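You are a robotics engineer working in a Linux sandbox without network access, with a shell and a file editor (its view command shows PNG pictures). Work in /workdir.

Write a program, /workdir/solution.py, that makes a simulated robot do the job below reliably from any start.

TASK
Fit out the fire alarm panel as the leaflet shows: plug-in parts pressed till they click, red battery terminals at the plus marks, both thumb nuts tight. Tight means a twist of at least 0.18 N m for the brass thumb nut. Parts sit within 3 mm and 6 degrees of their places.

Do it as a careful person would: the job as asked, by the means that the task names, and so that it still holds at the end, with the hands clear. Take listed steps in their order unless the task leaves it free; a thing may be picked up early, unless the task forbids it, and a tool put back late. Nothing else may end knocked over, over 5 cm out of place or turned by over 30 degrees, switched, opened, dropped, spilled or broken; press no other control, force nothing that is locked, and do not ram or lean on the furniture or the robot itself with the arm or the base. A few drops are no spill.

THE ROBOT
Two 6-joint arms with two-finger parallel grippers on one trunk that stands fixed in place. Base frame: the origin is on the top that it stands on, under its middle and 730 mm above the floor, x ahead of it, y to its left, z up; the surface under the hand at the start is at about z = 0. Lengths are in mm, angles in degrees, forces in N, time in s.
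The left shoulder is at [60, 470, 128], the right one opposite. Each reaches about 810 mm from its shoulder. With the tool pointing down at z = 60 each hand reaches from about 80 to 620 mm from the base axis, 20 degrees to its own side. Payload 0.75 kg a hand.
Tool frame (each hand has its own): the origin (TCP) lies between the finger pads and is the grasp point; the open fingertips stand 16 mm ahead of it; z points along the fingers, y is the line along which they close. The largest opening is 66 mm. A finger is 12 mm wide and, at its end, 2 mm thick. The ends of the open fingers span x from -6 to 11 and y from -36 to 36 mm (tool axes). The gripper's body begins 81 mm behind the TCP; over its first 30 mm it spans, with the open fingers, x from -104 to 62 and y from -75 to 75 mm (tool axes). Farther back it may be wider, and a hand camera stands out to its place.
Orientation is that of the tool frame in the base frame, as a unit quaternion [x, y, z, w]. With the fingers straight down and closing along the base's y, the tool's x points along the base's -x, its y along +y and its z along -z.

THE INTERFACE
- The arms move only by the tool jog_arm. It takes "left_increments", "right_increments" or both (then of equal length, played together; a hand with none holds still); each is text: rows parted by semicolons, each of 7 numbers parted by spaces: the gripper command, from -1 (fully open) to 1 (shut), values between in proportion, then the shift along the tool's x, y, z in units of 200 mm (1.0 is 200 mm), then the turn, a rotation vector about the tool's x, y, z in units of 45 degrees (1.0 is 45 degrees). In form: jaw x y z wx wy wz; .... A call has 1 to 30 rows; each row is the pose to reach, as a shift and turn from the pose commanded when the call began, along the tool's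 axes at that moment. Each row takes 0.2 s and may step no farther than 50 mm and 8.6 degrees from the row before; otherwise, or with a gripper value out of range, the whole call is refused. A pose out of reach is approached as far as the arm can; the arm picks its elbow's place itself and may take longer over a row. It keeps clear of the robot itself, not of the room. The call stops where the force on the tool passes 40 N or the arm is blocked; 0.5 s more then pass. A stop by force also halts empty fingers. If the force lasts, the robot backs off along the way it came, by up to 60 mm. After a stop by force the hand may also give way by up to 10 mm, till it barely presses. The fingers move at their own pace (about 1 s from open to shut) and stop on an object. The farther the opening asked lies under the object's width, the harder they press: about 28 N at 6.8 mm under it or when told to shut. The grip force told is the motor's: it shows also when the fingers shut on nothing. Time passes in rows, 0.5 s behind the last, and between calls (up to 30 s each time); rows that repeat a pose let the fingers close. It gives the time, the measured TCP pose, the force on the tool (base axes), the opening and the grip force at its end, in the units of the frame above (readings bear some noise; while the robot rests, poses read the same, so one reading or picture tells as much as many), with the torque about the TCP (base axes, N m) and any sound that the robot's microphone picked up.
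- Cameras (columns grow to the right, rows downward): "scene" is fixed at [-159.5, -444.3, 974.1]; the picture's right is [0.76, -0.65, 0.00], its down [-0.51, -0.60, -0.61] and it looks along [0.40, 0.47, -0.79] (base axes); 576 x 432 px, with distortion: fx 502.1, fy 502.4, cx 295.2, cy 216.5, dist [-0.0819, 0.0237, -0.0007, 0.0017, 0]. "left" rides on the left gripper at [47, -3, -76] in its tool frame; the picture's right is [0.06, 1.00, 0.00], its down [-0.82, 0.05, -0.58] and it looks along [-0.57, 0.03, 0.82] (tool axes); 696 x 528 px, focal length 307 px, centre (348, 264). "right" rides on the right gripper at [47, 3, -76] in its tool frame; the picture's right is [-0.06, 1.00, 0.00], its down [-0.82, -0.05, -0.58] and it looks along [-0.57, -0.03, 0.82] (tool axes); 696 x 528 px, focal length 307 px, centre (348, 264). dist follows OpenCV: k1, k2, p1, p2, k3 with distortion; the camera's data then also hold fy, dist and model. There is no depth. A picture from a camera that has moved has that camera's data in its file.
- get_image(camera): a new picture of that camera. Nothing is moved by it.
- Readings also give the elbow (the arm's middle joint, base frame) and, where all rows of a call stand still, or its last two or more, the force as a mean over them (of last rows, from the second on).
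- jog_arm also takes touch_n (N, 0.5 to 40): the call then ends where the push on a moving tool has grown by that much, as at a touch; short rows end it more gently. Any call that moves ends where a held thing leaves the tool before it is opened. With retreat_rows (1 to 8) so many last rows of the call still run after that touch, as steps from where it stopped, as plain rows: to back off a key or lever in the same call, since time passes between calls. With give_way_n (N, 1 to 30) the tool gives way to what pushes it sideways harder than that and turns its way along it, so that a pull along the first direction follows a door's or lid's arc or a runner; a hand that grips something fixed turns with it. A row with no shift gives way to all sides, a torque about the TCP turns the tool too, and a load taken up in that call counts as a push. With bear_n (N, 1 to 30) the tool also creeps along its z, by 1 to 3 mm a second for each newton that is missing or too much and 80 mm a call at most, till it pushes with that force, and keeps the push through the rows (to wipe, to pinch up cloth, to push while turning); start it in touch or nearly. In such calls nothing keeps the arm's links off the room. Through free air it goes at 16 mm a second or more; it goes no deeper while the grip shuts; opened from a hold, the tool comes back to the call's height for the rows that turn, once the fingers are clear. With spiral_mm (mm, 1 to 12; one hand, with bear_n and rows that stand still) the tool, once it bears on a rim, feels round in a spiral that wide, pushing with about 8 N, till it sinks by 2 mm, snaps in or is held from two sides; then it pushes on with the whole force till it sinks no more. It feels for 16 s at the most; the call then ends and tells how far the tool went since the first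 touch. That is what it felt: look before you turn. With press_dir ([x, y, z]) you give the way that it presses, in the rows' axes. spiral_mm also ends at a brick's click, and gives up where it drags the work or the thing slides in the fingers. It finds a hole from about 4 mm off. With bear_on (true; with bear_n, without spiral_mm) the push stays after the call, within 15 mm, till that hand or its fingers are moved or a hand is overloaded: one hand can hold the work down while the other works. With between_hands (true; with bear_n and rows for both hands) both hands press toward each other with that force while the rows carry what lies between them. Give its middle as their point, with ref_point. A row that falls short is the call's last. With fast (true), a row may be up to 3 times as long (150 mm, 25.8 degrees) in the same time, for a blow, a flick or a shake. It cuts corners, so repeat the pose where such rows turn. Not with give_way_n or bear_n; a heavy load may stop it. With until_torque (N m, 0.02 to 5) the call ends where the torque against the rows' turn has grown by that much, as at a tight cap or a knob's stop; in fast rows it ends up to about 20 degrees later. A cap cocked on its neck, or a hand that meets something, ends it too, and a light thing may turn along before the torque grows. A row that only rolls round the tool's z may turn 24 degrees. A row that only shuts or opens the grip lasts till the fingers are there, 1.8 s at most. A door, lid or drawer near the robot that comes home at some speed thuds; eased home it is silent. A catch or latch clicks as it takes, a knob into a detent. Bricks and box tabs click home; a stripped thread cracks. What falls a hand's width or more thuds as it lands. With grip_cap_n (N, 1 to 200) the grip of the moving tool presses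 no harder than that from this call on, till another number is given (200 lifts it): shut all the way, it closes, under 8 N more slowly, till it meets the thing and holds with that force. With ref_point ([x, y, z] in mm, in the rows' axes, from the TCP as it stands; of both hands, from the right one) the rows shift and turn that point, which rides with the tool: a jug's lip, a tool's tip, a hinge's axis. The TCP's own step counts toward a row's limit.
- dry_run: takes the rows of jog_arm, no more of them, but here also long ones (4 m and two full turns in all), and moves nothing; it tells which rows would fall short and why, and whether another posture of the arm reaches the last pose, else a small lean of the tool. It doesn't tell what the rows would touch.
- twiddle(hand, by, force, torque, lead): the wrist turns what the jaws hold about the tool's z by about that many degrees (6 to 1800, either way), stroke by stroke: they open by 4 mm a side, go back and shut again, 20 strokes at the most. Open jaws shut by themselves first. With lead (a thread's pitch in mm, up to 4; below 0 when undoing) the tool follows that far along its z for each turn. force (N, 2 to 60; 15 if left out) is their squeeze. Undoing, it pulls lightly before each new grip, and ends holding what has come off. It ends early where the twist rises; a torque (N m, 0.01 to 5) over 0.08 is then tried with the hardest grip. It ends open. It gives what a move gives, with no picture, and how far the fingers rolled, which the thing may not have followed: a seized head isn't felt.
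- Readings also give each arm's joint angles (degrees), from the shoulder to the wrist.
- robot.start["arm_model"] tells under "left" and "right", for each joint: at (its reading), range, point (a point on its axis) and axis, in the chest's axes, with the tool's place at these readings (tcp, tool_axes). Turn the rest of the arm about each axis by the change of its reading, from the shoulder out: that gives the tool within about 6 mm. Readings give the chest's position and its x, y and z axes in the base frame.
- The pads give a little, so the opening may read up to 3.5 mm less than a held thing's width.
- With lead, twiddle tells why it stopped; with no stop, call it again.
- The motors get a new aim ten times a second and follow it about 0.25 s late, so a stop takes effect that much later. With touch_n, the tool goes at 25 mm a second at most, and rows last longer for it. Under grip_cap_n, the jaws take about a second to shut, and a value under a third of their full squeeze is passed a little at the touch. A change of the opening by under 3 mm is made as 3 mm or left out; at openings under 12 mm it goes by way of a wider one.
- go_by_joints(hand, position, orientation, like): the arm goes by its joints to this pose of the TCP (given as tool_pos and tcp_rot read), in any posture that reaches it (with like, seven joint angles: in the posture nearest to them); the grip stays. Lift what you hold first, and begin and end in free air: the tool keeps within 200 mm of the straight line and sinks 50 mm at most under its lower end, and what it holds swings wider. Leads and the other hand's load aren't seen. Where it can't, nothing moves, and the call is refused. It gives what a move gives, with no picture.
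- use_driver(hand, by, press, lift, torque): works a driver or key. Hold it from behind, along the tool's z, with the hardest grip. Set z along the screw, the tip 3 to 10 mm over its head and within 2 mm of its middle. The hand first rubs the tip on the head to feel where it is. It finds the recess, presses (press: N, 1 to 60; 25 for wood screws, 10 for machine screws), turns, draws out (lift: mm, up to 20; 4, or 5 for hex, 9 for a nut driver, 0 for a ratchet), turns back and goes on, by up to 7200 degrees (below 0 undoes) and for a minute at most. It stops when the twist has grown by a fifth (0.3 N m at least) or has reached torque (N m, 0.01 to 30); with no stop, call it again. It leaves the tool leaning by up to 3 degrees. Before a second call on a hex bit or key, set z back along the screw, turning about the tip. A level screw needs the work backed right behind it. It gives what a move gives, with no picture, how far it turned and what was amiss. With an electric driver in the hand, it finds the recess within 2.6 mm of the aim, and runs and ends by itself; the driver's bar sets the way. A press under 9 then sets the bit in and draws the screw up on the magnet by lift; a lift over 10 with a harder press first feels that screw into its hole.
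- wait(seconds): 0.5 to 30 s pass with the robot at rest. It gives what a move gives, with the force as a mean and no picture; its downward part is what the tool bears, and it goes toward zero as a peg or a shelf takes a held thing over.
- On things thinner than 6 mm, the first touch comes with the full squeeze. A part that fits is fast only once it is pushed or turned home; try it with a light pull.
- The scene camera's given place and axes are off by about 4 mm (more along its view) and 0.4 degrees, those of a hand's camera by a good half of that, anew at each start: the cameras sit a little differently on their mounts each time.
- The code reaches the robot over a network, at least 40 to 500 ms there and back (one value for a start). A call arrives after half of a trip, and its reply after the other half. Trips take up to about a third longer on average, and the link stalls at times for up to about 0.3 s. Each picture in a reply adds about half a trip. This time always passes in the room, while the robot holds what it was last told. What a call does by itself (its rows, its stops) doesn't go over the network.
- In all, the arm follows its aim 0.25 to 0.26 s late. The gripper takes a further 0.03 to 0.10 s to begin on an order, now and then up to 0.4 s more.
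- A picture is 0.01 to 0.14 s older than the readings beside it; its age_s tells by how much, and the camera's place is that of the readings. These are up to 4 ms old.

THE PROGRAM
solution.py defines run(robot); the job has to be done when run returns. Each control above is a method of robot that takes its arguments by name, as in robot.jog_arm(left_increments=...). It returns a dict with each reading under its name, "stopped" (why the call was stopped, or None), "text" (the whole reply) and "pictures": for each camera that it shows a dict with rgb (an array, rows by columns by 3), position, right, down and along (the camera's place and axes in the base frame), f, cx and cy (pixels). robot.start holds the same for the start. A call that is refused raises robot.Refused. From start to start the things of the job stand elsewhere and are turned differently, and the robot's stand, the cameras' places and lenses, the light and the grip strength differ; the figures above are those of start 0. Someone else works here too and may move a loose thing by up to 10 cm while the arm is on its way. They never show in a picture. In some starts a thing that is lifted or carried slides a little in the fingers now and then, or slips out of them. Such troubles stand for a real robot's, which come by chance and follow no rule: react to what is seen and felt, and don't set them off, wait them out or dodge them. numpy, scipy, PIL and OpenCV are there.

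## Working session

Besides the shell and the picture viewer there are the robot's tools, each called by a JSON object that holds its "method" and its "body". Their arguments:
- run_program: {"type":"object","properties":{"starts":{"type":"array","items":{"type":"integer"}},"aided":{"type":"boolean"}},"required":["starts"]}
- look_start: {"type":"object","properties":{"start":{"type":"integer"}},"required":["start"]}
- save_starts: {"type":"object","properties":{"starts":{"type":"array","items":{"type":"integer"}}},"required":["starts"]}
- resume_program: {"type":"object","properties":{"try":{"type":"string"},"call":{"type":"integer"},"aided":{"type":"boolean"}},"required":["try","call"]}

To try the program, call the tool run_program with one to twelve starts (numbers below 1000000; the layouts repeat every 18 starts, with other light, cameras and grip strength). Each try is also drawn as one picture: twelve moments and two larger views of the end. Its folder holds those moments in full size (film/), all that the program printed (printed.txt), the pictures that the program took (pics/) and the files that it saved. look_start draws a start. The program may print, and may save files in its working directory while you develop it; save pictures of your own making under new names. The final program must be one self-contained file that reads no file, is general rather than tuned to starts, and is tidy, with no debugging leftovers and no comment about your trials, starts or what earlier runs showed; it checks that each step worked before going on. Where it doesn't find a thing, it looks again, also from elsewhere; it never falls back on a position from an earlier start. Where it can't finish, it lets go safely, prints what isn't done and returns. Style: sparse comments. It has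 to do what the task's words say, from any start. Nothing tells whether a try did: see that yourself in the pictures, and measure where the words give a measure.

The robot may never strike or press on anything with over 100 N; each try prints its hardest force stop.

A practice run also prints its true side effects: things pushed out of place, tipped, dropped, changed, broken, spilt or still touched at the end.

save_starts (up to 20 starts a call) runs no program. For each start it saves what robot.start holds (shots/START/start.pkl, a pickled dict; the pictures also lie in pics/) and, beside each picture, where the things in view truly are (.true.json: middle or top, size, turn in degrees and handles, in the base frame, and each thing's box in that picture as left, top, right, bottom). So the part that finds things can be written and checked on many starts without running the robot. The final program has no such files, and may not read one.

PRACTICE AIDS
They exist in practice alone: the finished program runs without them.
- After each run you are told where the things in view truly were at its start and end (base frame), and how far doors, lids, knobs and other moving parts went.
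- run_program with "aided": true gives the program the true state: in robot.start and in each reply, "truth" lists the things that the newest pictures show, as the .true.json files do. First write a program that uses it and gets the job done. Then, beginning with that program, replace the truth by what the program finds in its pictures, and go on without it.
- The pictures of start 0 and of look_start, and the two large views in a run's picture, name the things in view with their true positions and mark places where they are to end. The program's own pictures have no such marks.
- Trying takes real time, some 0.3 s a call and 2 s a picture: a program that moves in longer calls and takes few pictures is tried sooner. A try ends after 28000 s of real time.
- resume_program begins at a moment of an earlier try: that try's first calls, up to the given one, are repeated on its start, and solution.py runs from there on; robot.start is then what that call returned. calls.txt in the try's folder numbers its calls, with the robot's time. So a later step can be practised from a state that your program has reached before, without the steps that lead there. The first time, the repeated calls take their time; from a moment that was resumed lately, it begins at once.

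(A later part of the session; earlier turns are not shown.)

```bash
cd /workdir; cat src/50_plan.py src/60_setup.py
```

```text
# ---------------------------------------------------------------- choosing grips and ways

WIDEST, BACK_OFF, LIFT = 54, 42, 22
Plan = collections.namedtuple('Plan', 'cost arm grip width opening goal final')


def hand_outline(gap):
    """Points on the hand, in its own frame, and the room that each one needs."""
    sections, points = np.array(FINGER[::-1], float).T, []
    for z in (16, 12, 7, 1, -6, -14, -23, -33, -43, -52, -66):
        x0, x1, y0, y1 = (np.interp(z, sections[0], column) for column in sections[1:])
        points += [(x, side * (gap / 2 + y), z) for x in np.linspace(x0, x1, 4) for y in (y0, y1) for side in (-1, 1)]
    points += itertools.product((-38, -4, 30), np.linspace(-75, 75, 7), (-81, -100))
    camera = (54, -70), (42, -76), (62, -82), (55, -110), (-60, -84), (-83, -88), (-106, -92), (-118, -115), (-70, -130)
    points += [(x, y, z) for x, z in camera for y in (-25, 0, 25)]
    points += [(x, y, z) for x, y in circle(0, 0, 80, 8) for z in (-135, -175, -215)]
    points = np.array(points, float)
    return points, 1.5 + 0.06 * (TIP[2] - points[:, 2])


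class Sweep:
    """The room round an arm with its fingers at some gap, and perhaps with a load."""

    def __init__(self, arm, space, gap, load=None, extra=0.0):
        self.arm, self.space = arm, space
        self.points, self.needs = hand_outline(gap)
        if load is not None:
            counts = np.ceil(load[1] / 6).astype(int) + 1
            grid = carry(load[0], list(itertools.product(*map(np.linspace, -load[1], load[1], counts))))
            self.points, self.needs = np.r_[self.points, grid], np.r_[self.needs, np.full(len(grid), 3.0)]
        self.needs = self.needs + extra

    def room(self, q):
        """The least ratio of room to need; under 1 is too tight."""
        T = self.arm.tool(q)
        points = carry(T, self.points)
        forearm = np.linspace(carry(T, (0, 0, -HAND)), (self.arm.base @ self.arm.elbow(q))[:3, 3], 7)[:-2]
        return min((np.minimum(self.space.clearance(points), points[:, 2]) / self.needs).min(),
                   self.space.clearance(forearm).min() / 45)

    def cost(self, T):
        """How awkward it is to work at this tool pose, to back off from it and to lift; None where it can't be done."""
        arm = self.arm
        margin, room = arm.margin(T), 9.0
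        if margin < 0 or min(arm.margin(arm.reachable(P)) for P in (T @ shift(z=-BACK_OFF), shift(z=LIFT) @ T)) < 0:
            return None
        for share in (0, 0.3, 0.6, 1):
            room = min(room, self.room(arm.aim(arm.reachable(T @ shift(z=-share * BACK_OFF)))))
            if room < 1:
                return None
        return max(0, 1 - margin / 14) + max(0, 1 - (room - 1) / 0.8)

    def raised(self, T, height, back=0):
        T = self.arm.reachable(shift(-back, 0, max(height - T[2, 3], 0)) @ T)
        return np.clip(self.arm.aim(T), JOINT_LOW, JOINT_HIGH)

    def clear(self, stations, room):
        legs = zip(stations, stations[1:])
        return all(self.room(q) >= room for a, b in legs for q in self.arm.between(a, b, 18))

    def way(self, goal):
        """Joint vectors that lead up, across and down to the goal, no higher than need be."""
        arm, start, end = self.arm, self.arm.tool(), self.raised(goal, 0)
        rooms = [min(1, 0.85 * self.room(q)) for q in (arm.q, end)]
        options = itertools.product((0, 70, 90, 110, 135, 160, 200, 250, 310), (0, 70, -70, 140))
        for height, back in sorted(options, key=lambda option: option[0] + abs(option[1])):
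            a, b = self.raised(start, height), self.raised(goal, height)
            across = [a, self.raised(arm.tool((a + b) / 2), height, back), b] if back else [a, b]
            if self.clear(across, 1) and self.clear([arm.q, a], rooms[0]) and self.clear([end, b], rooms[1]):
                log('   way', height, back)  # DBG
                path = arm.between(arm.q, a, 18) + [q for p, r in zip(across, across[1:]) for q in arm.between(p, r, 29)]
                return path + [b] + arm.between(b, end, 14)
        raise Trouble('there is no clear way for the %s arm' % arm.side)


def next_up(kind, up):
    """The side to turn upward next, by a quarter turn about an axis that the fingers can span."""
    if up[2] == 0 and abs(np.cross(up, UPRIGHT) @ kind.extent) <= WIDEST:
        return UPRIGHT
    return (0, 1, 0) if up[2] and kind.extent[0] <= WIDEST else (1, 0, 0)


def grip_at(tip, across, direction, on_axis=False):
    axes = np.array([np.cross(across, direction), across, direction]).T
    return pose(axes, tip - axes @ (TIP * [not on_axis, 1, 1]))


def turning_grips(kind, up, new_up):
    """Grips that slant so far that the hand clears the table before and after a quarter turn."""
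    up, new_up = np.array(up), np.array(new_up)
    across = np.cross(up, new_up)
    for tilt, cost in ((38, 0), (35, 0.3), (41, 0.3), (32, 0.8)):
        direction = -up * np.cos(np.radians(tilt)) - new_up * np.sin(np.radians(tilt))
        tip = kind.centre + [0, 0, kind.foot / 2] + 5 * direction
        for axis, least in ((up, 2.6 + 5.1 * np.sin(np.radians(tilt))), (new_up, 7.0)):
            tip = tip + axis * max(0, least - (tip - kind.centre) @ axis - abs(kind.extent @ axis) / 2)
        yield cost, grip_at(tip, across, direction), abs(kind.extent @ across)


def level_grips(kind, up):
    """Grips from above."""
    up = np.array(up)
    height = abs(kind.extent @ up)
    for across in np.r_[np.eye(3), -np.eye(3)]:
        width, along = abs(kind.extent @ across), np.cross(across, up)
        if across @ up or width > WIDEST or kind.round and across[0] and up[2]:
            continue
        length = abs(kind.extent @ along)
        slides = (0, 12, -12, 20, -20, 27, -27) if length > 90 else (0,)
        for lean, slide, share in itertools.product((0, 10, -10, 20, -20, 30, -30), slides, (1, 0.65)):
            direction = -up * np.cos(np.radians(lean)) + along * np.sin(np.radians(lean))
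            depth = min(max(0.6 * height, 12), 20, height - 2.6 - 5.1 * abs(direction @ along) - 1.3 * kind.foot * up[2]) * share
            tip = kind.centre + up * (height / 2 - depth) + along * slide + (direction @ along) * along * depth / 2
            if up[2] == 0 and across[2] == 0:
                tip[2] += kind.foot / 2
            cost = (lean / 15) ** 2 + abs(slide) / 15 + 2 * (1 - share) + 0.4 * (width > length) + (across[2] != 0)
            if depth > 5 and (share == 1 or depth > 7.5):
                yield cost, grip_at(tip, across, direction, kind is NUT), width


class Planner:
    """Finds the next move of a part: into its place, or to a spot on the table from where that gets easier."""

    def __init__(self, world, thing, seats, avoid=()):
        self.world, self.thing, self.kind, self.avoid = world, thing, thing.kind, avoid
        self.spaces = {arm: world.space(arm, thing) for arm in world.arms}
        self.sweeps = {}
        self.endings = self.ways_in(seats)

    def cost(self, arm, gap, T):
        if (arm, gap) not in self.sweeps:
            self.sweeps[arm, gap] = Sweep(arm, self.spaces[arm], gap)
        return self.sweeps[arm, gap].cost(T)

    def ways_in(self, seats):
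        plans = []
        for cost, grip, width in sorted(level_grips(self.kind, UPRIGHT), key=lambda option: option[0]):
            if plans and cost > min(plans)[0] + 1.5 or self.kind is NUT and grip[2, 2] > -0.999:
                continue
            for arm, seat in itertools.product(self.world.arms, seats):
                more = self.cost(arm, width + 5, seat @ grip)
                if more is not None:
                    facing = 0.002 * abs(arm.aim(seat @ grip)[5]) + 1e-6 * len(plans)
                    plans.append(Plan(cost + more + facing, arm, grip, width, None, seat, True))
        return [plan for plan in sorted(plans) if plan.cost < min(plans).cost + 2][:16]

    def picks(self, T, plans):
        """Those plans that can start with the part at this pose, with the cost of that added."""
        spins = range(0, 360, 30) if self.kind.round and abs(T[2, 2]) > 0.9 else (0,)
        for plan, spin in itertools.product(plans, spins):
            grip = turn('z', spin) @ plan.grip
            for slack, penalty in ((14, 0), (8, 0.6)):
                opening = min(plan.width + slack, 66)
                more = self.cost(plan.arm, opening, T @ grip)
                if more is not None:
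                    more += penalty + 0.001 * abs(plan.arm.aim(T @ grip)[5])
                    more += 3 * sum(arm is plan.arm and size(P[:3] - (T @ grip)[:3]) < 6 and size(P[:3, :3] - (T @ grip)[:3, :3]) < 0.3
                                    for arm, P in self.avoid)
                    goal = None if plan.goal is None else plan.goal @ turn('z', -spin)
                    yield plan._replace(cost=plan.cost + more, grip=grip, opening=opening, goal=goal)
                    break

    def starts(self, grips):
        return [Plan(cost + 0.5 * (arm is not self.endings[0].arm), arm, grip, width, None, None, False)
                for cost, grip, width in grips for arm in self.world.arms]

    def onward(self, T):
        """The cost of the next pick if the part stood like this, or None."""
        up = Thing(self.kind, T).up
        plans = self.endings[:6] if up == UPRIGHT else self.starts(list(turning_grips(self.kind, up, next_up(self.kind, up)))[:1])
        plan = next(self.picks(T, plans), None)
        return plan and plan.cost - (self.endings[0].cost if up == UPRIGHT else 0)

    def spots(self):
        """Free places on the table, the handiest first."""
        (x0, y0), (_, y1) = WORK_AREA
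        grid = np.array(list(itertools.product(np.arange(x0 + 120, 140, 25.0), np.arange(y0 + 70, y1 - 90, 25.0), [5.0])))
        grid = np.r_[[[*self.thing.centre[:2], 5]], grid]
        free = Space([*self.world.fixed, block(-100, 100, -186, 186, 10),
                      *(thing.box() for thing in self.world.things if thing is not self.thing)]).distances(grid).min(0)
        free -= max(size(self.kind.extent[:2]), size(self.kind.extent[::2]) * (self.thing.up != UPRIGHT)) / 2
        costs = (np.linalg.norm(grid - self.thing.centre, axis=1) / 250 + np.maximum(0, 45 - free) / 25
                 + np.linalg.norm(grid - self.endings[0].goal[:3, 3], axis=1) / 500)
        return [(costs[i], grid[i]) for i in np.argsort(costs) if free[i] > 14]

    def move(self, grips, new_up):
        picks = sorted(self.picks(self.thing.pose, self.starts(grips)), key=lambda plan: plan.cost)
        picks = [plan for arm in self.world.arms for plan in [plan for plan in picks if plan.arm is arm][:3]]
        best = Plan(np.inf, *[None] * 6)
        for cost, spot in self.spots() if picks else ():
            if cost + min(plan.cost for plan in picks) > best.cost - 0.5:
                break
            for yaw in range(0, 360, 20):
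                goal = shift(*spot[:2]) @ turn('z', yaw) @ self.kind.resting(new_up)
                onward = self.onward(goal) if any(plan.arm.margin(goal @ plan.grip) > 0 for plan in picks) else None
                for plan in picks if onward is not None else ():
                    swing = size(plan.arm.aim(goal @ plan.grip) - plan.arm.aim(self.thing.pose @ plan.grip))
                    total = cost + plan.cost + onward + swing / 500
                    more = self.cost(plan.arm, plan.opening, goal @ plan.grip) if total < best.cost else None
                    if more is not None and total + more < best.cost:
                        best = plan._replace(cost=total + more, goal=goal)
        return best if best.arm else None

    def plan(self):
        kind, up = self.kind, self.thing.up
        if not self.endings:
            raise Trouble('no hand has room at the place of the %s' % kind.name)
        if up == UPRIGHT:
            plan = min(self.picks(self.thing.pose, self.endings), key=lambda plan: plan.cost, default=None)
            good = plan and plan.cost < self.endings[0].cost + 2.8
        else:
            plan = self.move(list(turning_grips(kind, up, next_up(kind, up))), next_up(kind, up))
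            good = plan and plan.cost < 5.5
        plan = plan if good else self.move(list(level_grips(kind, up)), up) or plan
        if not plan:
            raise Trouble('no hand can take the %s where it lies' % kind.name)
        return plan


# ---------------------------------------------------------------- getting one's bearings

class Bench:
    """The two arms, and what they know of the panel and their own errors."""

    def __init__(self, robot):
        self.robot = robot
        self.arms = self.left, self.right = Arm(robot, 'left'), Arm(robot, 'right')
        self.calibration = Calibration(self.arms)
        self.panel = Model(panel_solids())

    def measure_fingers(self, view):
        def outline(points, steps, sides):
            chosen = (sides.min(1) < 0) & (points[:, 2] > -9)
            return chosen, chosen

        model, tool = Model(finger_solids(view.gap, 1)), view.tool
        free, view.free = view.free, np.ones_like(view.free)
        guess = best_of(model, view, [tool @ shift(z=z) for z in (0, -4, 4)], 20, 4)
        fit = Fit(model, view, guess, [3, 3, 3, 0.05, 0.05, 0.05], (8, 5, 3, 2, 2), 3, choose=outline)
        view.free = free
        log('fingers', view.arm.side, fit.share, fit.count, (inv(fit.pose) @ view.camera)[:3, 3] - view.arm.stated_mount[:3, 3])  # DBG
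        if fit.share > 0.6:
            self.calibration.add_fingers(view.arm, (inv(fit.pose) @ view.camera)[:3, 3])
        return fit.share > 0.6

    def board_in(self, view):
        """The middle and yaw of the green circuit board, and whether all of it shows."""
        rgb = cv2.GaussianBlur(view.image, (0, 0), 1.2) + 4
        green = (rgb @ [-0.5, 1, -0.5] > 0.13 * rgb.mean(2)) & view.free
        green = cv2.morphologyEx(green.astype(np.uint8), cv2.MORPH_CLOSE, np.ones((5, 5), np.uint8))
        outlines = cv2.findContours(green, cv2.RETR_EXTERNAL, cv2.CHAIN_APPROX_NONE)[0]
        outlines = [view.at_height(o[:, 0], BOARD_TOP)[:, :2].astype(np.float32) for o in outlines]
        outlines = [o for o in outlines if 4000 < cv2.contourArea(o) < 50000 and np.abs(o).max() < 900]
        if not outlines:
            return None
        middle, sides, yaw = cv2.minAreaRect(max(outlines, key=cv2.contourArea))
        log('board', middle, sides, yaw)  # DBG
        return np.array([*middle, BOARD_TOP]), wrap(yaw, 90), 165 < min(sides) and max(sides) < 215

    def find_panel(self):
        arm = self.left
        spots = [np.array([x, y, 0.0]) for x, y in ((390, 90), (390, 220), (300, 0), (250, 200), (430, -20))]
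        for _ in range(9):
            if not spots:
                break
            spot = spots.pop(0)
            goals = [arm.viewing(spot, 330, -35, lean, 170) for lean in (-5, 0, 5, 10, 15, 20, 30)]
            arm.follow([arm.aim(next((goal for goal in goals if arm.margin(goal) > 3), goals[-1]))])
            view = arm.look()
            board = self.board_in(view)
            if board is None:
                continue
            middle, yaw, whole = board
            if whole:
                guess = shift(*middle[:2]) @ turn('z', yaw) @ shift(y=-60)
                tries = [guess @ shift(z=z) @ turn('z', a) for z in (0, -12, 12) for a in (0, -2, 2)]
                fit = Fit(self.panel, view, best_of(self.panel, view, tries, 14), [30, 30, 30, 5, 5, 5],
                          (10, 7, 5, 3, 2, 2), 8)
                log('first fit', fit.share, fit.count)  # DBG
                if fit.share > 0.7:
                    self.calibration.start_at(fit.pose[:3, 3], heading(fit.pose[:3, 0]))
                    view.camera = arm.base @ view.camera
                    fit.pose, fit.information = arm.base @ fit.pose, np.diag(1 / np.r_[[1.0] * 3, [0.3] * 3] ** 2)
                    self.calibration.add_panel(view, fit)
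                    return
            if size(middle[:2] - spot[:2]) > 15:
                spots.insert(0, middle)
        raise Trouble('the panel was not found')

    def sight_panel(self, view, model):
        """The panel as the view shows it, or None."""
        spread = self.calibration.spread(view)
        guess, doubt = np.eye(4), np.sqrt(spread.diagonal())[:3].max()
        if doubt > 3.5:
            tries = [shift(z=z) @ turn('z', a) for z in (0, -7, 7) for a in (0, -2, 2, -4, 4)]
            guess = best_of(model, view, tries, 44 if doubt > 9 else 16)
        fit = Fit(model, view, guess, 9 * spread, (10, 7, 5, 3, 2, 2) if doubt > 3.5 else (8, 5, 3, 2, 2), 8)
        log('   panel', view.index, view.arm.side, '%.2f' % fit.share, fit.count, 'doubt %.1f' % doubt, 'tool', offset(inv(fit.pose) @ view.tool, view.tool))  # DBG
        DBG['pics'][view.index]['seen'] = inv(fit.pose) @ view.camera  # DBG
        return fit if fit.share > 0.55 and fit.count > 100 else None

    def calibrate(self):
        """Returns the views that were taken for it."""
        self.right.follow([self.right.aim(self.right.rest_pose())])
        self.find_panel()
        views = []
        for arm in self.arms:
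            side = -arm.sign
            for x, y, z, yaw, lean in ((-20, 110, 190, 0, -15), (-30, 130, 150, -70, -30), (-40, 120, 140, 50, -35),
                                       (-130, 130, 130, -10, 25), (-30, 140, 130, -150, -20)):
                goal = pointing((x, side * y + 10, z), side * yaw, lean)
                while arm.margin(goal) < 2 and abs(goal[1, 3]) < 260:
                    goal = shift(-6, side * 10) @ goal
                arm.follow([arm.aim(goal)])
                views.append(arm.look())
                fit = self.sight_panel(views[-1], self.panel)
                if fit:
                    self.calibration.add_panel(views[-1], fit)
            arm.follow([arm.aim(arm.rest_pose())])
            views.append(arm.look())
            self.measure_fingers(views[-1])
        log('calibration', self.calibration.values)  # DBG
        for view in views:
            view.mount = view.arm.mount()
            view.camera = view.arm.tool(view.q) @ view.mount
            DBG['pics'][view.index].update(final=view.camera, fmount=view.mount)  # DBG
        return views
```

```bash
cd /workdir; cat src/70_job.py dev/main_lab.py dev/build.sh dev/fake.py dev/show.py dev/mm.py
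```

```text
# ---------------------------------------------------------------- the job

class Job(Bench):
    def __init__(self, robot):
        super().__init__(robot)
        self.world, self.failed, self.lost = None, [], None

    def travel(self, arm, goal, opening=None, load=None):
        """Moves through free air; the other arm gets out of the way first."""
        other = self.arms[1 - self.arms.index(arm)]
        if size(offset(other.tool(), other.rest_pose())[:3]) > 25:
            self.travel(other, other.rest_pose(), 66)
        box = load and Thing(load.kind, inv(arm.tool()) @ load.pose).box()
        path = Sweep(arm, self.world.space(arm, load), max(arm.gap, opening or 0), box, 5).way(goal)
        arm.opening = arm.opening if opening is None else opening
        arm.follow(path)

    def survey(self, done, near=None):
        """Looks the table over, most thoroughly near that place, till done() holds."""
        (x0, y0), (x1, y1) = WORK_AREA
        cells = np.array(list(itertools.product(np.arange(x0 + 70, x1 - 40, 35.0), np.arange(y0 + 25, y1 - 25, 35.0), [10.0])))
        cells = cells[Space(self.world.fixed).clearance(cells) > 8]
        wish = np.ones(len(cells)) if near is None else 0.1 + 10 * np.exp(-((cells - near) ** 2).sum(1) / 110 ** 2)
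        while self.unread and not done():
            self.world.take_in(self.unread[0])
            wish[self.covers(self.unread.pop(0), cells)] *= 0.15
        stands = []
        for arm in self.arms if not done() else ():
            sweep, view = Sweep(arm, self.world.space(arm), 66, extra=10), self.blanks[arm]
            for x, y, yaw in itertools.product((170, 290, 410, 500), range(-100, 521, 120), range(-135, 181, 45)):
                T = arm.base @ pointing((x, -arm.sign * y, 170), yaw, -15)
                if arm.margin(T) > 3 and sweep.room(arm.aim(T)) > 1.3:
                    view.camera = T @ view.mount
                    stands.append((arm, T, self.covers(view, cells)))
        for _ in range(24):
            if done():
                break
            gains = [wish[seen].sum() / (1 + size(arm.aim(T) - arm.q) / 400) for arm, T, seen in stands]
            arm, T, seen = stands.pop(int(np.argmax(gains)))
            log('survey', arm.side, T[:3, 3], '%.1f' % max(gains), [k.name for k in self.world.missing()])  # DBG
            self.travel(arm, T, 66)
            self.world.take_in(arm.look())
            wish[seen] *= 0.15

    def covers(self, view, cells):
        around = cells[:, None] + np.c_[circle(0, 0, 44, 4), np.zeros(4)]
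        close = np.linalg.norm(cells - view.eye, axis=1) < 360
        return close & view.shows(around).all(1) & view.sees(cells, self.world.backdrop)

    def take(self, thing, plan):
        arm, world, before = plan.arm, self.world, thing.pose
        self.travel(arm, before @ plan.grip @ shift(z=-BACK_OFF), plan.opening)
        view = arm.look()
        seen = locate(view, thing.kind, [before], 10, world.solids(thing))
        log('   hover', view.index, np.array(DBG['last'][:4]), seen and offset(seen.pose, before))  # DBG
        if not seen:
            world.things.remove(thing)
            self.lost = thing.centre
        world.take_in(view)
        if not seen or size(seen.centre - carry(before, thing.kind.centre)) > 10:
            raise Trouble('the %s is not where it was' % thing.kind.name)
        self.failed.append((arm, before @ plan.grip))
        goal = seen.pose @ plan.grip
        miss = arm.settle(goal, 1.3, 2, by=[goal @ shift(z=-16)])
        log('   at grip', miss, arm.force)  # DBG
        if size(miss[:3]) > 4:
            raise Trouble('the hand does not get to the %s' % thing.kind.name)
        arm.set_jaws(0)
        log('   gap', arm.gap, plan.width)  # DBG
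        if not -5 < arm.gap - plan.width < 3:
            self.let_go(arm, plan.opening)
            raise Trouble('the %s was not gripped well' % thing.kind.name)
        self.failed.pop()
        self.held = self.gripped(inv(arm.tool()) @ seen.pose, plan)
        arm.slide(shift(z=LIFT) @ arm.tool())

    @staticmethod
    def gripped(before, plan):
        """The fingers centre a part and square it up; the rest stays as it was."""
        change = offset(before @ plan.grip, np.eye(4)) * [1, 0, 1, 0, 1, 0]
        return nudge(np.eye(4), change) @ inv(plan.grip)

    def let_go(self, arm, opening):
        arm.set_jaws(opening)
        arm.slide(arm.tool(arm.aimed) @ shift(z=-BACK_OFF))

    def bring(self, thing, plan, height):
        thing.pose = plan.arm.tool() @ self.held
        self.travel(plan.arm, shift(z=height) @ plan.goal @ inv(self.held), load=thing)

    def see_grip(self, view, thing, plan):
        """Measures how the part sits between the fingers."""
        if view.gap < plan.width - 5:
            raise Trouble('the %s has left the fingers' % thing.kind.name)
        held, share = in_fingers(view, thing.kind, self.held)
        log('   in hand', view.index, '%.2f' % share, offset(held, self.held), '%.2f' % DBG['held'][0])  # DBG
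        DBG['pics'][view.index].update(held=(KINDS.index(thing.kind), held), guess=self.held)  # DBG
        if share > 0.6:
            self.held = held

    def put_down(self, thing, plan):
        arm = plan.arm
        self.bring(thing, plan, LIFT)
        self.see_grip(arm.look(), thing, plan)
        above = shift(z=4) @ plan.goal @ inv(self.held)
        arm.settle(above, 2, 2)
        self.sink(arm, 4.6)
        log('   put', offset(arm.tool() @ self.held, plan.goal), arm.force)  # DBG
        self.ease(arm)
        self.let_go(arm, plan.opening)
        thing.lay(plan.goal)

    @staticmethod
    def sink(arm, depth):
        down = arm.fine(arm.aimed)[1]
        arm.steer([(arm.aimed + z * down, arm.slack, 0) for z in np.linspace(0, depth, int(depth / 1.6) + 2)[1:]])

    @staticmethod
    def ease(arm):
        """Stops pushing."""
        arm.steer([(arm.q, np.zeros(6), 0)])

    def line_up(self, thing, plan):
        """Where the place is for this arm, by a picture that shows the held part over it."""
        view = plan.arm.look()
        self.see_grip(view, thing, plan)
        view.free &= ~view.covered(Thing(thing.kind, view.tool @ self.held).solids(), 4)
        model = Model(self.world.panel + [s for other in self.world.things if other.fitted for s in other.solids()])
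        fit = self.sight_panel(view, model)
        return fit.pose @ plan.goal if fit else plan.goal

    def recover(self, thing, plan, before):
        """Frees the hand after a mishap; a part that it still holds goes back to where it was."""
        arm = plan.arm
        if arm.opening == 0 and arm.gap > plan.width - 5:
            self.ease(arm)
            arm.slide(shift(z=LIFT) @ arm.tool())
            return self.put_down(thing, plan._replace(goal=before))
        if arm.opening == 0:
            self.world.things.remove(thing)
            self.lost = arm.tool()[:3, 3] * [1, 1, 0]
            log('LOST', thing.kind.name, arm.tool()[:3, 3], arm.force)  # DBG
        arm.slide(arm.tool() @ shift(z=-BACK_OFF))
        arm.opening = plan.opening

    def fit(self, kind, seat):
        for _ in range(10):
            if not self.world.loose(kind) or self.lost is not None:
                self.survey(lambda: kind not in self.world.missing(), self.lost)
                self.lost = None
            if not self.world.loose(kind):
                raise Trouble('the %s was not found' % kind.name)
            thing = min(self.world.loose(kind), key=lambda thing: size(thing.centre - seat[:3, 3]) - 500 * (thing.up == UPRIGHT))
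            plan, before = Planner(self.world, thing, kind.alike(seat), self.failed).plan(), thing.pose
            log('PLAN', kind.name, plan.arm.side, 'cost %.1f' % plan.cost, plan.width, plan.opening, thing.centre, thing.up, '->', plan.goal[:3, 3], plan.final, plan.arm.aim(thing.pose @ plan.grip).round(), plan.arm.aim(plan.goal @ plan.grip).round())  # DBG
            try:
                self.take(thing, plan)
                if plan.final:
                    self.install(thing, plan)
                    thing.pose, thing.fitted = plan.goal, True
                    return
                self.put_down(thing, plan)
            except Trouble as trouble:
                log('TROUBLE', trouble)  # DBG
                self.recover(thing, plan, before)
        raise Trouble('the %s could not be fitted' % kind.name)

    def begin(self):
        views = self.calibrate()
        self.unread, self.blanks = views, {view.arm: copy.copy(view) for view in views}
        self.world = World(self.arms, find_leaflet(views))
        self.survey(lambda: not self.world.missing())
        self.unread = []


class Lab(Job):
    def shape(self,kind):
        if kind is COVER: return np.array([40,17.]),5.5,-1
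        if kind is BATTERY: return np.array([48.5,12.]),11.2,1
        if kind is BAR: return np.array([1.,1]),STUD_TOP-FLOOR_TOP-BATTERY_TOP,1
        if kind is NUT: return np.array([1.,1]),STUD_TOP-FLOOR_TOP-BATTERY_TOP-BAR_THICKNESS,1
        return (np.array([4.9,4.9]) if kind.round else (kind.extent[:2]-3)/2),5.5,1
    def tilted(self,kind,seat,u,dip,inset,err=np.zeros(2)):
        half,guide,sg=self.shape(kind); c=np.r_[u*half,0]; a=np.degrees(dip/(2*half-inset))*u
        return seat@shift(*(err-sg*inset*u),guide+2.5)@shift(*c)@turn('y',a[0])@turn('x',-a[1])@shift(*-c)@inv(self.held)
    def where(self,arm,kind,seat,u=np.zeros(2)):
        half,guide,sg=self.shape(kind); c=shift(*np.r_[u*half,0])
        return offset(inv(seat@shift(z=guide)@c)@arm.tool()@self.held@c,np.eye(4))
    def corners(self,thing,plan,seat,dip):
        sw=Sweep(plan.arm,self.world.space(plan.arm,thing),plan.width); out=[]
        for u in np.array([[1.,1],[1,-1],[-1,1],[-1,-1]]):
            T=self.tilted(thing.kind,seat,u,dip,1.2)
            if plan.arm.margin(T)>0 and sw.room(plan.arm.aim(T))>1: out.append(u)
        return out
    def trial(self,thing,plan,seat,mode,u=np.zeros(2),dip=1.0,inset=1.2,force=2,err=np.zeros(2)):
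        arm,kind=plan.arm,thing.kind; half,guide,sg=self.shape(kind); R=seat[:3,:3].T; t0=DBG['time']; W=[]; F=[]
        def note(): W.append(self.where(arm,kind,seat,u)); F.append(R@arm.force)
        start=self.tilted(kind,seat,u,dip,inset,err)
        miss=arm.settle(start,0.45,3); note()
        q=arm.aim(arm.reachable(start)); side,down=arm.fine(q,self.held@shift(*(u*half))); s0=arm.slack
        if mode=='straight':
            arm.steer([(q+z*down,s0,0) for z in (1.2,2.4,3.4,4.4,5.4,6.2)]); note()
        elif mode=='spiral':
            arm.steer([(q+z*down,s0,0) for z in (1.,2)]); note()
            arm.jog([np.zeros(6)]*3,bear_n=5,spiral_mm=2,press_dir=[float(v) for v in -arm.tool()[2,:3]]); note()
            log('SPIRAL',arm.text.split('chest axes')[0].split('\n')[:3],[l for l in arm.text.split('\n') if ':' not in l[:22]])
            arm.slack=np.zeros(6); arm.anchor()
        else:
            way=seat[:2,:2]@u*sg; slide=side@way*(inset+0.35+0.6); push=arm.give(q,np.r_[force*way,0])*~HEAVY
            if mode=='touch':
                arm.steer([(q+z*down,s0,0) for z in (1.2,2.4,2.5+dip,3.2+dip)]); note(); z=2.5-W[-1][2]; sh=0
            else:
                z=2.5+0.7*dip; arm.steer([(q+k*z*down,s0,0) for k in (0.4,0.75,1)]); note(); sh=s0*0.5
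            s1=np.where(HEAVY,sh,np.sign(slide))
            arm.steer([(q+z*down,np.where(HEAVY,sh,s0),0)]+[(q+z*down+t*slide,s1,t*t*push) for t in (0.33,0.67,1)]); note()
            arm.steer([(q+d*down+slide,np.where(HEAVY,s0,s1),push) for d in (z+1,5.4,6.2)]); note()
        ok=W[-1][2]<-2.3; inward=unit((R@(carry(arm.base,arm.shoulder)-seat[:3,3]))[:2])
        log('TRIAL',kind.name,mode,'OK' if ok else 'FAIL','u',u,'in %.1f'%(u@inward),'dip',dip,'inset',inset,'f',force,'err',err,'|',*[x for w,f in zip(W,F) for x in (w[:3],f.round(),'|')],W[-1][3:],'%.0fs'%(DBG['time']-t0),'SNAP'*arm.clicked)
        DBG.setdefault('L',[]).append(dict(kind=kind.name,mode=mode,u=u,inward=inward,dip=dip,inset=inset,force=force,err=err,W=W,F=F,ok=ok,miss=miss,q=q,t=DBG['time']-t0))
        return ok
    def pull(self,arm,mm=7):
        q=arm.q; down=arm.fine(q)[1]
        arm.steer([(q,np.zeros(6),0)]+[(q-z*down,-np.sign(down),0) for z in (mm/3,2*mm/3,mm)]); arm.anchor()
    def level(self,arm,seat,force,height):
        part=arm.tool()@self.held
        goal=pose(seat[:3,:3],[*part[:2,3],seat[2,3]+height])@inv(self.held)
        arm.aimed=arm.q; path=[arm.aim(arm.reachable(nudge(arm.tool(),offset(goal,arm.tool())*k))) for k in (0.25,0.5,0.75,1)]
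        arm.steer([(q,s,arm.give(q,np.array([0,0,-force]))) for q,s,_ in arm.traced(path)])
        return path[-1]
    def press(self,arm,kind,seat,stages):
        q=self.level(arm,seat,4,1.0); log('LEVEL',self.where(arm,kind,seat),arm.force,'SNAP'*arm.clicked); f0=4
        for f in stages:
            if arm.clicked: break
            arm.steer([(q,np.zeros(6),arm.give(q,np.array([0,0,-g]))) for g in np.linspace(f0,f,3)[1:]]); f0=f
            log('PRESS',kind.name,f,self.where(arm,kind,seat),arm.force,'SNAP'*arm.clicked)
        arm.steer([(q,np.zeros(6),arm.give(q,np.array([0,0,-g]))) for g in (f0/2,0)]); log('RELAX',self.where(arm,kind,seat),arm.force)
    def install(self,thing,plan):
        arm,kind,rng=plan.arm,thing.kind,self.rng; arm.clicked=False; guide=self.shape(kind)[1]
        high=(SOCKET_DEPTH+28 if kind is COVER else guide)+13
        self.bring(thing,plan,high); seat=self.line_up(thing,plan)
        def again():
            arm.slide(shift(z=high)@seat@inv(self.held)); return self.line_up(thing,plan)
        if kind is COVER: arm.settle(shift(z=33)@seat@inv(self.held),1,2); self.line_up(thing,plan)
        if kind in (BAR,NUT):
            for e in [np.zeros(2),*circle(0,0,2.0,6)]:
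                ok=self.trial(thing,plan,seat,'straight',err=e)
                if ok or kind is NUT: break
                self.pull(arm)
            if kind is BAR:
                if not ok: ok=self.trial(thing,plan,seat,'spiral')
                if not ok: raise Trouble('bar not on')
                self.sink(arm,15); log('BAR',self.where(arm,kind,seat),arm.force); self.ease(arm)
            else:
                arm.look(); self.ease(arm)
                for k in range(6):
                    t0=DBG['time']; r=self.robot.twiddle(hand=arm.side,by=(360,1800)[k>0],force=15,torque=0.25,lead=1.0); arm.read(r)
                    log('TWIDDLE',k,'%.0fs'%(DBG['time']-t0),self.where(arm,kind,seat),arm.force,arm.gap,arm.q[5],r['stopped'],[l for l in r['text'].split('\n') if not l.startswith(('left_','right_','chest','time'))],[x for x in r if not x.startswith(('left_','right_','chest','time'))])
                    arm.look()
                    if r['stopped'] or 'tight' in r['text'] or 'rose' in r['text']: break
                arm.slack=np.zeros(6); arm.anchor()
        else:
            modes=['straight','touch','free','touch','straight','touch','free'] if kind.foot else ['straight','touch','straight']
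            for k,mode in enumerate(modes+[('spiral' if rng.random()<0.6 and kind.foot else 'touch')]+['touch']*4):
                dip=rng.choice([0.9,1.3])*(1 if kind.foot else 1.3); us=self.corners(thing,plan,seat,dip) if mode in('touch','free') else []
                if not us and mode!='spiral': mode='straight'
                u=us[rng.integers(len(us))] if us else np.zeros(2)
                ok=self.trial(thing,plan,seat,mode,u,dip,rng.choice([1.0,1.5]),rng.choice([1,2.5]),rng.uniform(-.6,.6,2)*(k in(3,4,6,7)))
                if arm.clicked or ok and k>=len(modes): break
                if ok and k<2:
                    v=arm.look(); h=self.held; s2=self.line_up(thing,plan); log('INSIDE',self.where(arm,kind,s2,u),self.where(arm,kind,s2)); self.held=h
                self.pull(arm)
                if not ok and k%2 or k==len(modes)-1: seat=again()
            if not ok: raise Trouble('did not go in')
            if kind is BATTERY:
                self.level(arm,seat,2,5); self.level(arm,seat,3,0); log('BATT',self.where(arm,kind,seat),arm.force); self.ease(arm)
            else: self.press(arm,kind,seat,(8,12,16,20,24,28,32,36) if kind.foot else (8,14,20))
        self.let_go(arm,plan.width+(6 if kind.foot else 10))
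        view=arm.look(); fit=self.sight_panel(view,self.panel); s=(fit.pose if fit else np.eye(4))@plan.goal
        seen=locate(view,kind,[s],4,self.world.solids(thing),(1,1,3,3,3,3),False)
        log('SEATED',kind.name,view.index,np.array(DBG['last'][:4]),offset(DBG['last'][5],s),'SNAP'*arm.clicked)

def run(robot):
    DBG['file']=open('log.txt','w')
    try:
        import traceback
        job=Lab(robot); tag=int(abs(robot.start['left_tool_pos'][0])*10); job.rng=np.random.default_rng(tag)
        which=LABS[min(LABS,key=lambda k:abs(k-tag))]
        job.begin(); log('keys',DBG['keys'])
        for kind,seat in [SEATS[i] for i in which]:
            if DBG['time']>(1100 if which[0]==14 else 850): break
            try: job.fit(kind,seat)
            except Trouble as t:
                log('GAVE UP',t)
                if any(a.opening==0 and a.gap>5 for a in job.arms): break
    except Exception: log(traceback.format_exc())
    finally:
        DBG.pop('file').close(); DBG['file']=None; DBG.pop('last',None); pickle.dump(DBG,open('dbg.pkl','wb'))
TAGS=[3749,2760,3038,3472,3435,3328,3633,2925,2712,3515,3139,3478,3762,4054,3594,3135,3302,3114]
TAIL=list(range(14,20))
LABS={TAGS[k]:v for k,v in {0:[4,5,0,8,10,11],1:[0,1,4,5,10],2:[4,5,6,7,8,9],3:[7,8,10,11,12],4:[8,9,10,11,0],5:[10,11,12,13,4],7:[12,13,3,6,7],8:[5,2,7,9,13],9:TAIL,10:TAIL,11:TAIL,12:TAIL}.items()}
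#!/bin/bash
# build.sh main.py  -> solution.py with debug lines
cat /workdir/src/*.py $1 > /workdir/solution.py; python3 -m py_compile /workdir/solution.py
# ideal kinematic stand-in for code-path smoke tests (no pictures)
import sys; sys.path.insert(0,'/workdir/dev')
from t_plan import *
class Fake:
    class Refused(Exception): pass
    def __init__(s,start): s.start=start; s.r=dict(start); s.t=0; s.width=0; s.n=0; s.T={}
    def bind(s,arms):
        s.arms={a.side:a for a in arms}
        for a in arms: a.q=a.aim(a.rest_pose()); a.anchor(); s.T[a.side]=a.forward(a.q); a.robot=s
    def reply(s,side,jaw,text=''):
        a=s.arms[side]; T=s.T[side]; s.n+=1
        s.r.update({side+'_tool_pos':list(T[:3,3]),side+'_tcp_rot':list(Rotation.from_matrix(T[:3,:3]).as_quat()),side+'_joint angles':list(np.insert(a.inverse(T),2,0)),side+'_finger_gap':max(33*(1-jaw),s.width-1),'time_s':s.t,'text':text})
        return dict(s.r)
    def jog_arm(s,left_increments=None,right_increments=None,**k):
        side='left' if left_increments else 'right'; rows=np.array([r.split() for r in (left_increments or right_increments).split(';')],float)
        assert len(rows)<=30; P=[np.eye(4)]+[nudge(np.eye(4),np.r_[r[1:4]*200,r[4:]*45]) for r in rows]
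        for a,b in zip(P,P[1:]): d=offset(b,a); assert size(d[:3])<50 and size(d[3:])<8.6,d
        s.T[side]=s.T[side]@P[-1]; s.t+=0.2*len(rows)+0.8
        return s.reply(side,rows[-1,0])
    def twiddle(s,hand,**k): return s.reply(hand,0,'tight')
def fake_job(cls,s):
    b,w=bench_of(s); r=Fake(b.robot.start); j=cls(r); j.calibration.values=b.calibration.values; j.calibration.publish(); r.bind(j.arms)
    w.arms=j.arms; j.world=w; S.Arm.command=lambda self,q,slack: self.forward(q)
    return j,r
# show.py run idx... : pictures with in-hand overlay (magenta fit, cyan guess)
import sys; sys.path.insert(0,'/workdir/dev')
from data import *
import solution as S, cv2
from solution import *
def load_run(r):
    r=(glob.glob(f'/workdir/runs/{r}') or glob.glob(f'/workdir/runs/{r}*'))[0]; D=pickle.load(open(r+'/dbg.pkl','rb'))
    files=sorted((f for f in glob.glob(r+'/pics/*.png') if not os.path.basename(f).startswith('000')),key=lambda f:int(os.path.basename(f).split('_')[0]))
    for p,f in zip(D['pics'],files[len(files)-len(D['pics']):] if len(files)>len(D['pics']) else files): p['file']=f
    return D
def vw(p,key='camera'):
    v=S.View({'rgb':cv2.imread(p['file'])[...,::-1],**p['pic']},p.get(key,p['camera']),p['mount'],p['gap']); v.balance(p['tint']); return v
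def dots(im,v,model,T,col,k,o):
    pts=model.marks(v,T,3)[0]
    for q in (v.project(carry(T,pts))-o+.5)*k-.5: cv2.circle(im,tuple(np.round(q).astype(int)),0,col,-1)
if __name__=='__main__':
    a=sys.argv[1:]; full='f' in a; a=[x for x in a if x!='f']
    D=load_run(a[0]); ims=[]
    for i in map(int,a[1:]):
        p=D['pics'][i]; v=vw(p); (x0,y0,x1,y1),k=((0,0,696,528),.72) if full else ((218,70,478,330),1.45)
        im=cv2.resize(np.clip(255*(np.clip(v.image[y0:y1,x0:x1,::-1],0,255)/255)**0.75,0,255).astype(np.uint8),None,fx=k,fy=k,interpolation=cv2.INTER_CUBIC)
        if 'held' in p:
            m=Model(KINDS[p['held'][0]].solids); dots(im,v,m,v.tool@p['guess'],(255,255,0),k,np.array([x0,y0])); dots(im,v,m,v.tool@p['held'][1],(255,0,255),k,np.array([x0,y0]))
        im=np.ascontiguousarray(im[::-1,::-1]); cv2.putText(im,str(i),(4,16),0,.55,(0,255,255),1); ims.append(im)
    c=min(3 if full else 4,len(ims))
    while len(ims)%c: ims.append(ims[0]*0)
    cv2.imwrite('/tmp/m.png',np.vstack([np.hstack(ims[i:i+c]) for i in range(0,len(ims),c)]))
import sys; sys.path.insert(0,'/workdir/dev')
from show import *
ims=[]
for a in sys.argv[1:]:
    r,i=a.split(':'); D=load_run(r); p=D['pics'][int(i)]; v=vw(p); x0,y0,x1,y1=188,10,508,330
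    im=cv2.resize(np.clip(v.image[y0:y1,x0:x1,::-1],0,255).astype(np.uint8),None,fx=1.15,fy=1.15,interpolation=cv2.INTER_CUBIC)
    im=np.ascontiguousarray(im[::-1,::-1]); cv2.putText(im,a,(4,16),0,.55,(0,255,255),1); ims.append(im)
while len(ims)%4: ims.append(ims[0]*0)
cv2.imwrite('/tmp/m.png',np.vstack([np.hstack(ims[i:i+4]) for i in range(0,len(ims),4)]))
```

```bash
cd /workdir; ls runs | tail -30; grep -h "SPIRAL" runs/012_*/log.txt | cut -c1-420 | sed 's/^[0-9/]* //' | awk '{ $1=""; print }' | grep -o "stopped[^]]*\]" | cut -c1-260 | sort | uniq -c | sort -rn | head -8; grep -h -A1 "stopped:" runs/01[23]_*/log.txt | cut -c1-260 | head -30
```

```text
008_start11
008_start12
008_start13
008_start14
008_start15
008_start16
008_start17
008_start9
009_start0
010_start0
011_start1
011_start2
011_start3
011_start4
011_start5
011_start6
012_start0
012_start1
012_start10
012_start11
012_start12
012_start2
012_start3
012_start4
012_start5
012_start7
012_start8
012_start9
013_start0
013_start3
518/240    stopped: stopped in row 3 (left hand): it sank and bears again, or is held from two sides; the commanded pose is now the measured one
518/240 TROUBLE the left arm was stopped in row 3 (left hand): it sank and bears again, or is held from two sides; the commanded pose is now the measured one
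--
647/298    stopped: stopped in row 1 (left hand): the held thing left the tool; the commanded pose is now the measured one
647/298 TROUBLE the left arm was stopped in row 1 (left hand): the held thing left the tool; the commanded pose is now the measured one
--
640/271 TWIDDLE 2 6s [ 24.46  -9.99 -18.57  -0.38  -0.58 -67.94] [3.31 1.69 2.9 ] 0.0 52.1560443577393 the jaws are shut, and hold nothing ['fingers rolled: 0.0', 'strokes: 0', 'stopped: the jaws are shut, and hold nothing'] ['stopped', 'text', 'fingers rolled
643/275    panel 59 right 0.59 995 doubt 0.7 tool [-0.94 -0.05 -0.92 -0.05 -0.05 -0.01]
--
842/297 TWIDDLE 2 55s [ -0.29   2.71 -13.24   0.15  -0.49  30.7 ] [-0.2 -0.1  0.3] 65.9 -21.697386130458096 the twist at the wrist rose to the torque asked for ['fingers rolled: 215.0', 'strokes: 4', 'stopped: the twist at the wrist rose to the torque asked fo
845/301    panel 67 right 0.62 649 doubt 0.8 tool [ 0.21  0.25  0.34  0.03  0.04 -0.11]
--
721/279 TWIDDLE 0 22s [-12.17   1.39  -0.69  -0.06   0.67  21.  ] [ 0.  -0.3 -0.3] 0.0 -29.70067432289481 the grip shut on nothing ['fingers rolled: 160.0', 'strokes: 2', 'stopped: the grip shut on nothing'] ['stopped', 'text', 'fingers rolled', 'strokes', 'pi
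726/283    panel 71 right 0.69 884 doubt 0.8 tool [-0.79 -1.22 -0.03  0.17  0.13  0.05]
--
953/301 TWIDDLE 2 109s [-31.8  -17.21 -16.08   0.37   2.37 -29.4 ] [0.8 0.  0.8] 0.0 45.60840868561407 the grip shut on nothing ['fingers rolled: 681.0', 'strokes: 6', 'stopped: the grip shut on nothing'] ['stopped', 'text', 'fingers rolled', 'strokes', 'pictu
957/305    panel 78 right 0.63 703 doubt 0.7 tool [-0.39  0.3  -0.    0.11 -0.04  0.07]
--
695/316 TWIDDLE 1 48s [  1.35  -0.06 -13.27   0.39  -0.36   3.46] [ 2.79  2.52 -0.4 ] 38.8 -12.269199196767563 the twist at the wrist rose to the torque asked for ['fingers rolled: 540.0', 'strokes: 6', 'stopped: the twist at the wrist rose to the torque asked
697/320    panel 74 right 0.61 1040 doubt 0.7 tool [ 0.67 -0.99 -0.28  0.06 -0.06  0.04]
--
914/341 TWIDDLE 3 38s [-11.64 -16.1  -11.98  -0.47   0.9  -38.97] [-0.1 -0.4 -0.7] 39.1 54.427914150007496 it turns too hard, or the strokes slip, at about 0.17 N m ['fingers rolled: 123.0', 'strokes: 4', 'stopped: it turns too hard, or the strokes slip, at ab
917/345    panel 82 right 0.54 667 doubt 0.7 tool [-0.74 -0.07  0.16 -0.19 -0.1  -0.02]
--
798/438    stopped: stopped in row 3 (left hand): it sank and bears again, or is held from two sides; the commanded pose is now the measured one
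798/438 TROUBLE the left arm was stopped in row 3 (left hand): it sank and bears again, or is held from two sides; the commanded pose is now the measured one
--
647/328    stopped: stopped in row 3 (left hand): it sank and bears again, or is held from two sides; the commanded pose is now the measured one
647/328 TROUBLE the left arm was stopped in row 3 (left hand): it sank and bears again, or is held from two sides; the commanded pose is now the measured one
--
```

```bash
cd /workdir; grep -h -E "TRIAL|TWIDDLE|BAR |BATT|LEVEL|PRESS|RELAX|SEATED|TROUBLE|PLAN" runs/013_start9/log.txt | cut -c1-330 | head -70
```

```text
grep: runs/013_start9/log.txt: No such file or directory
```

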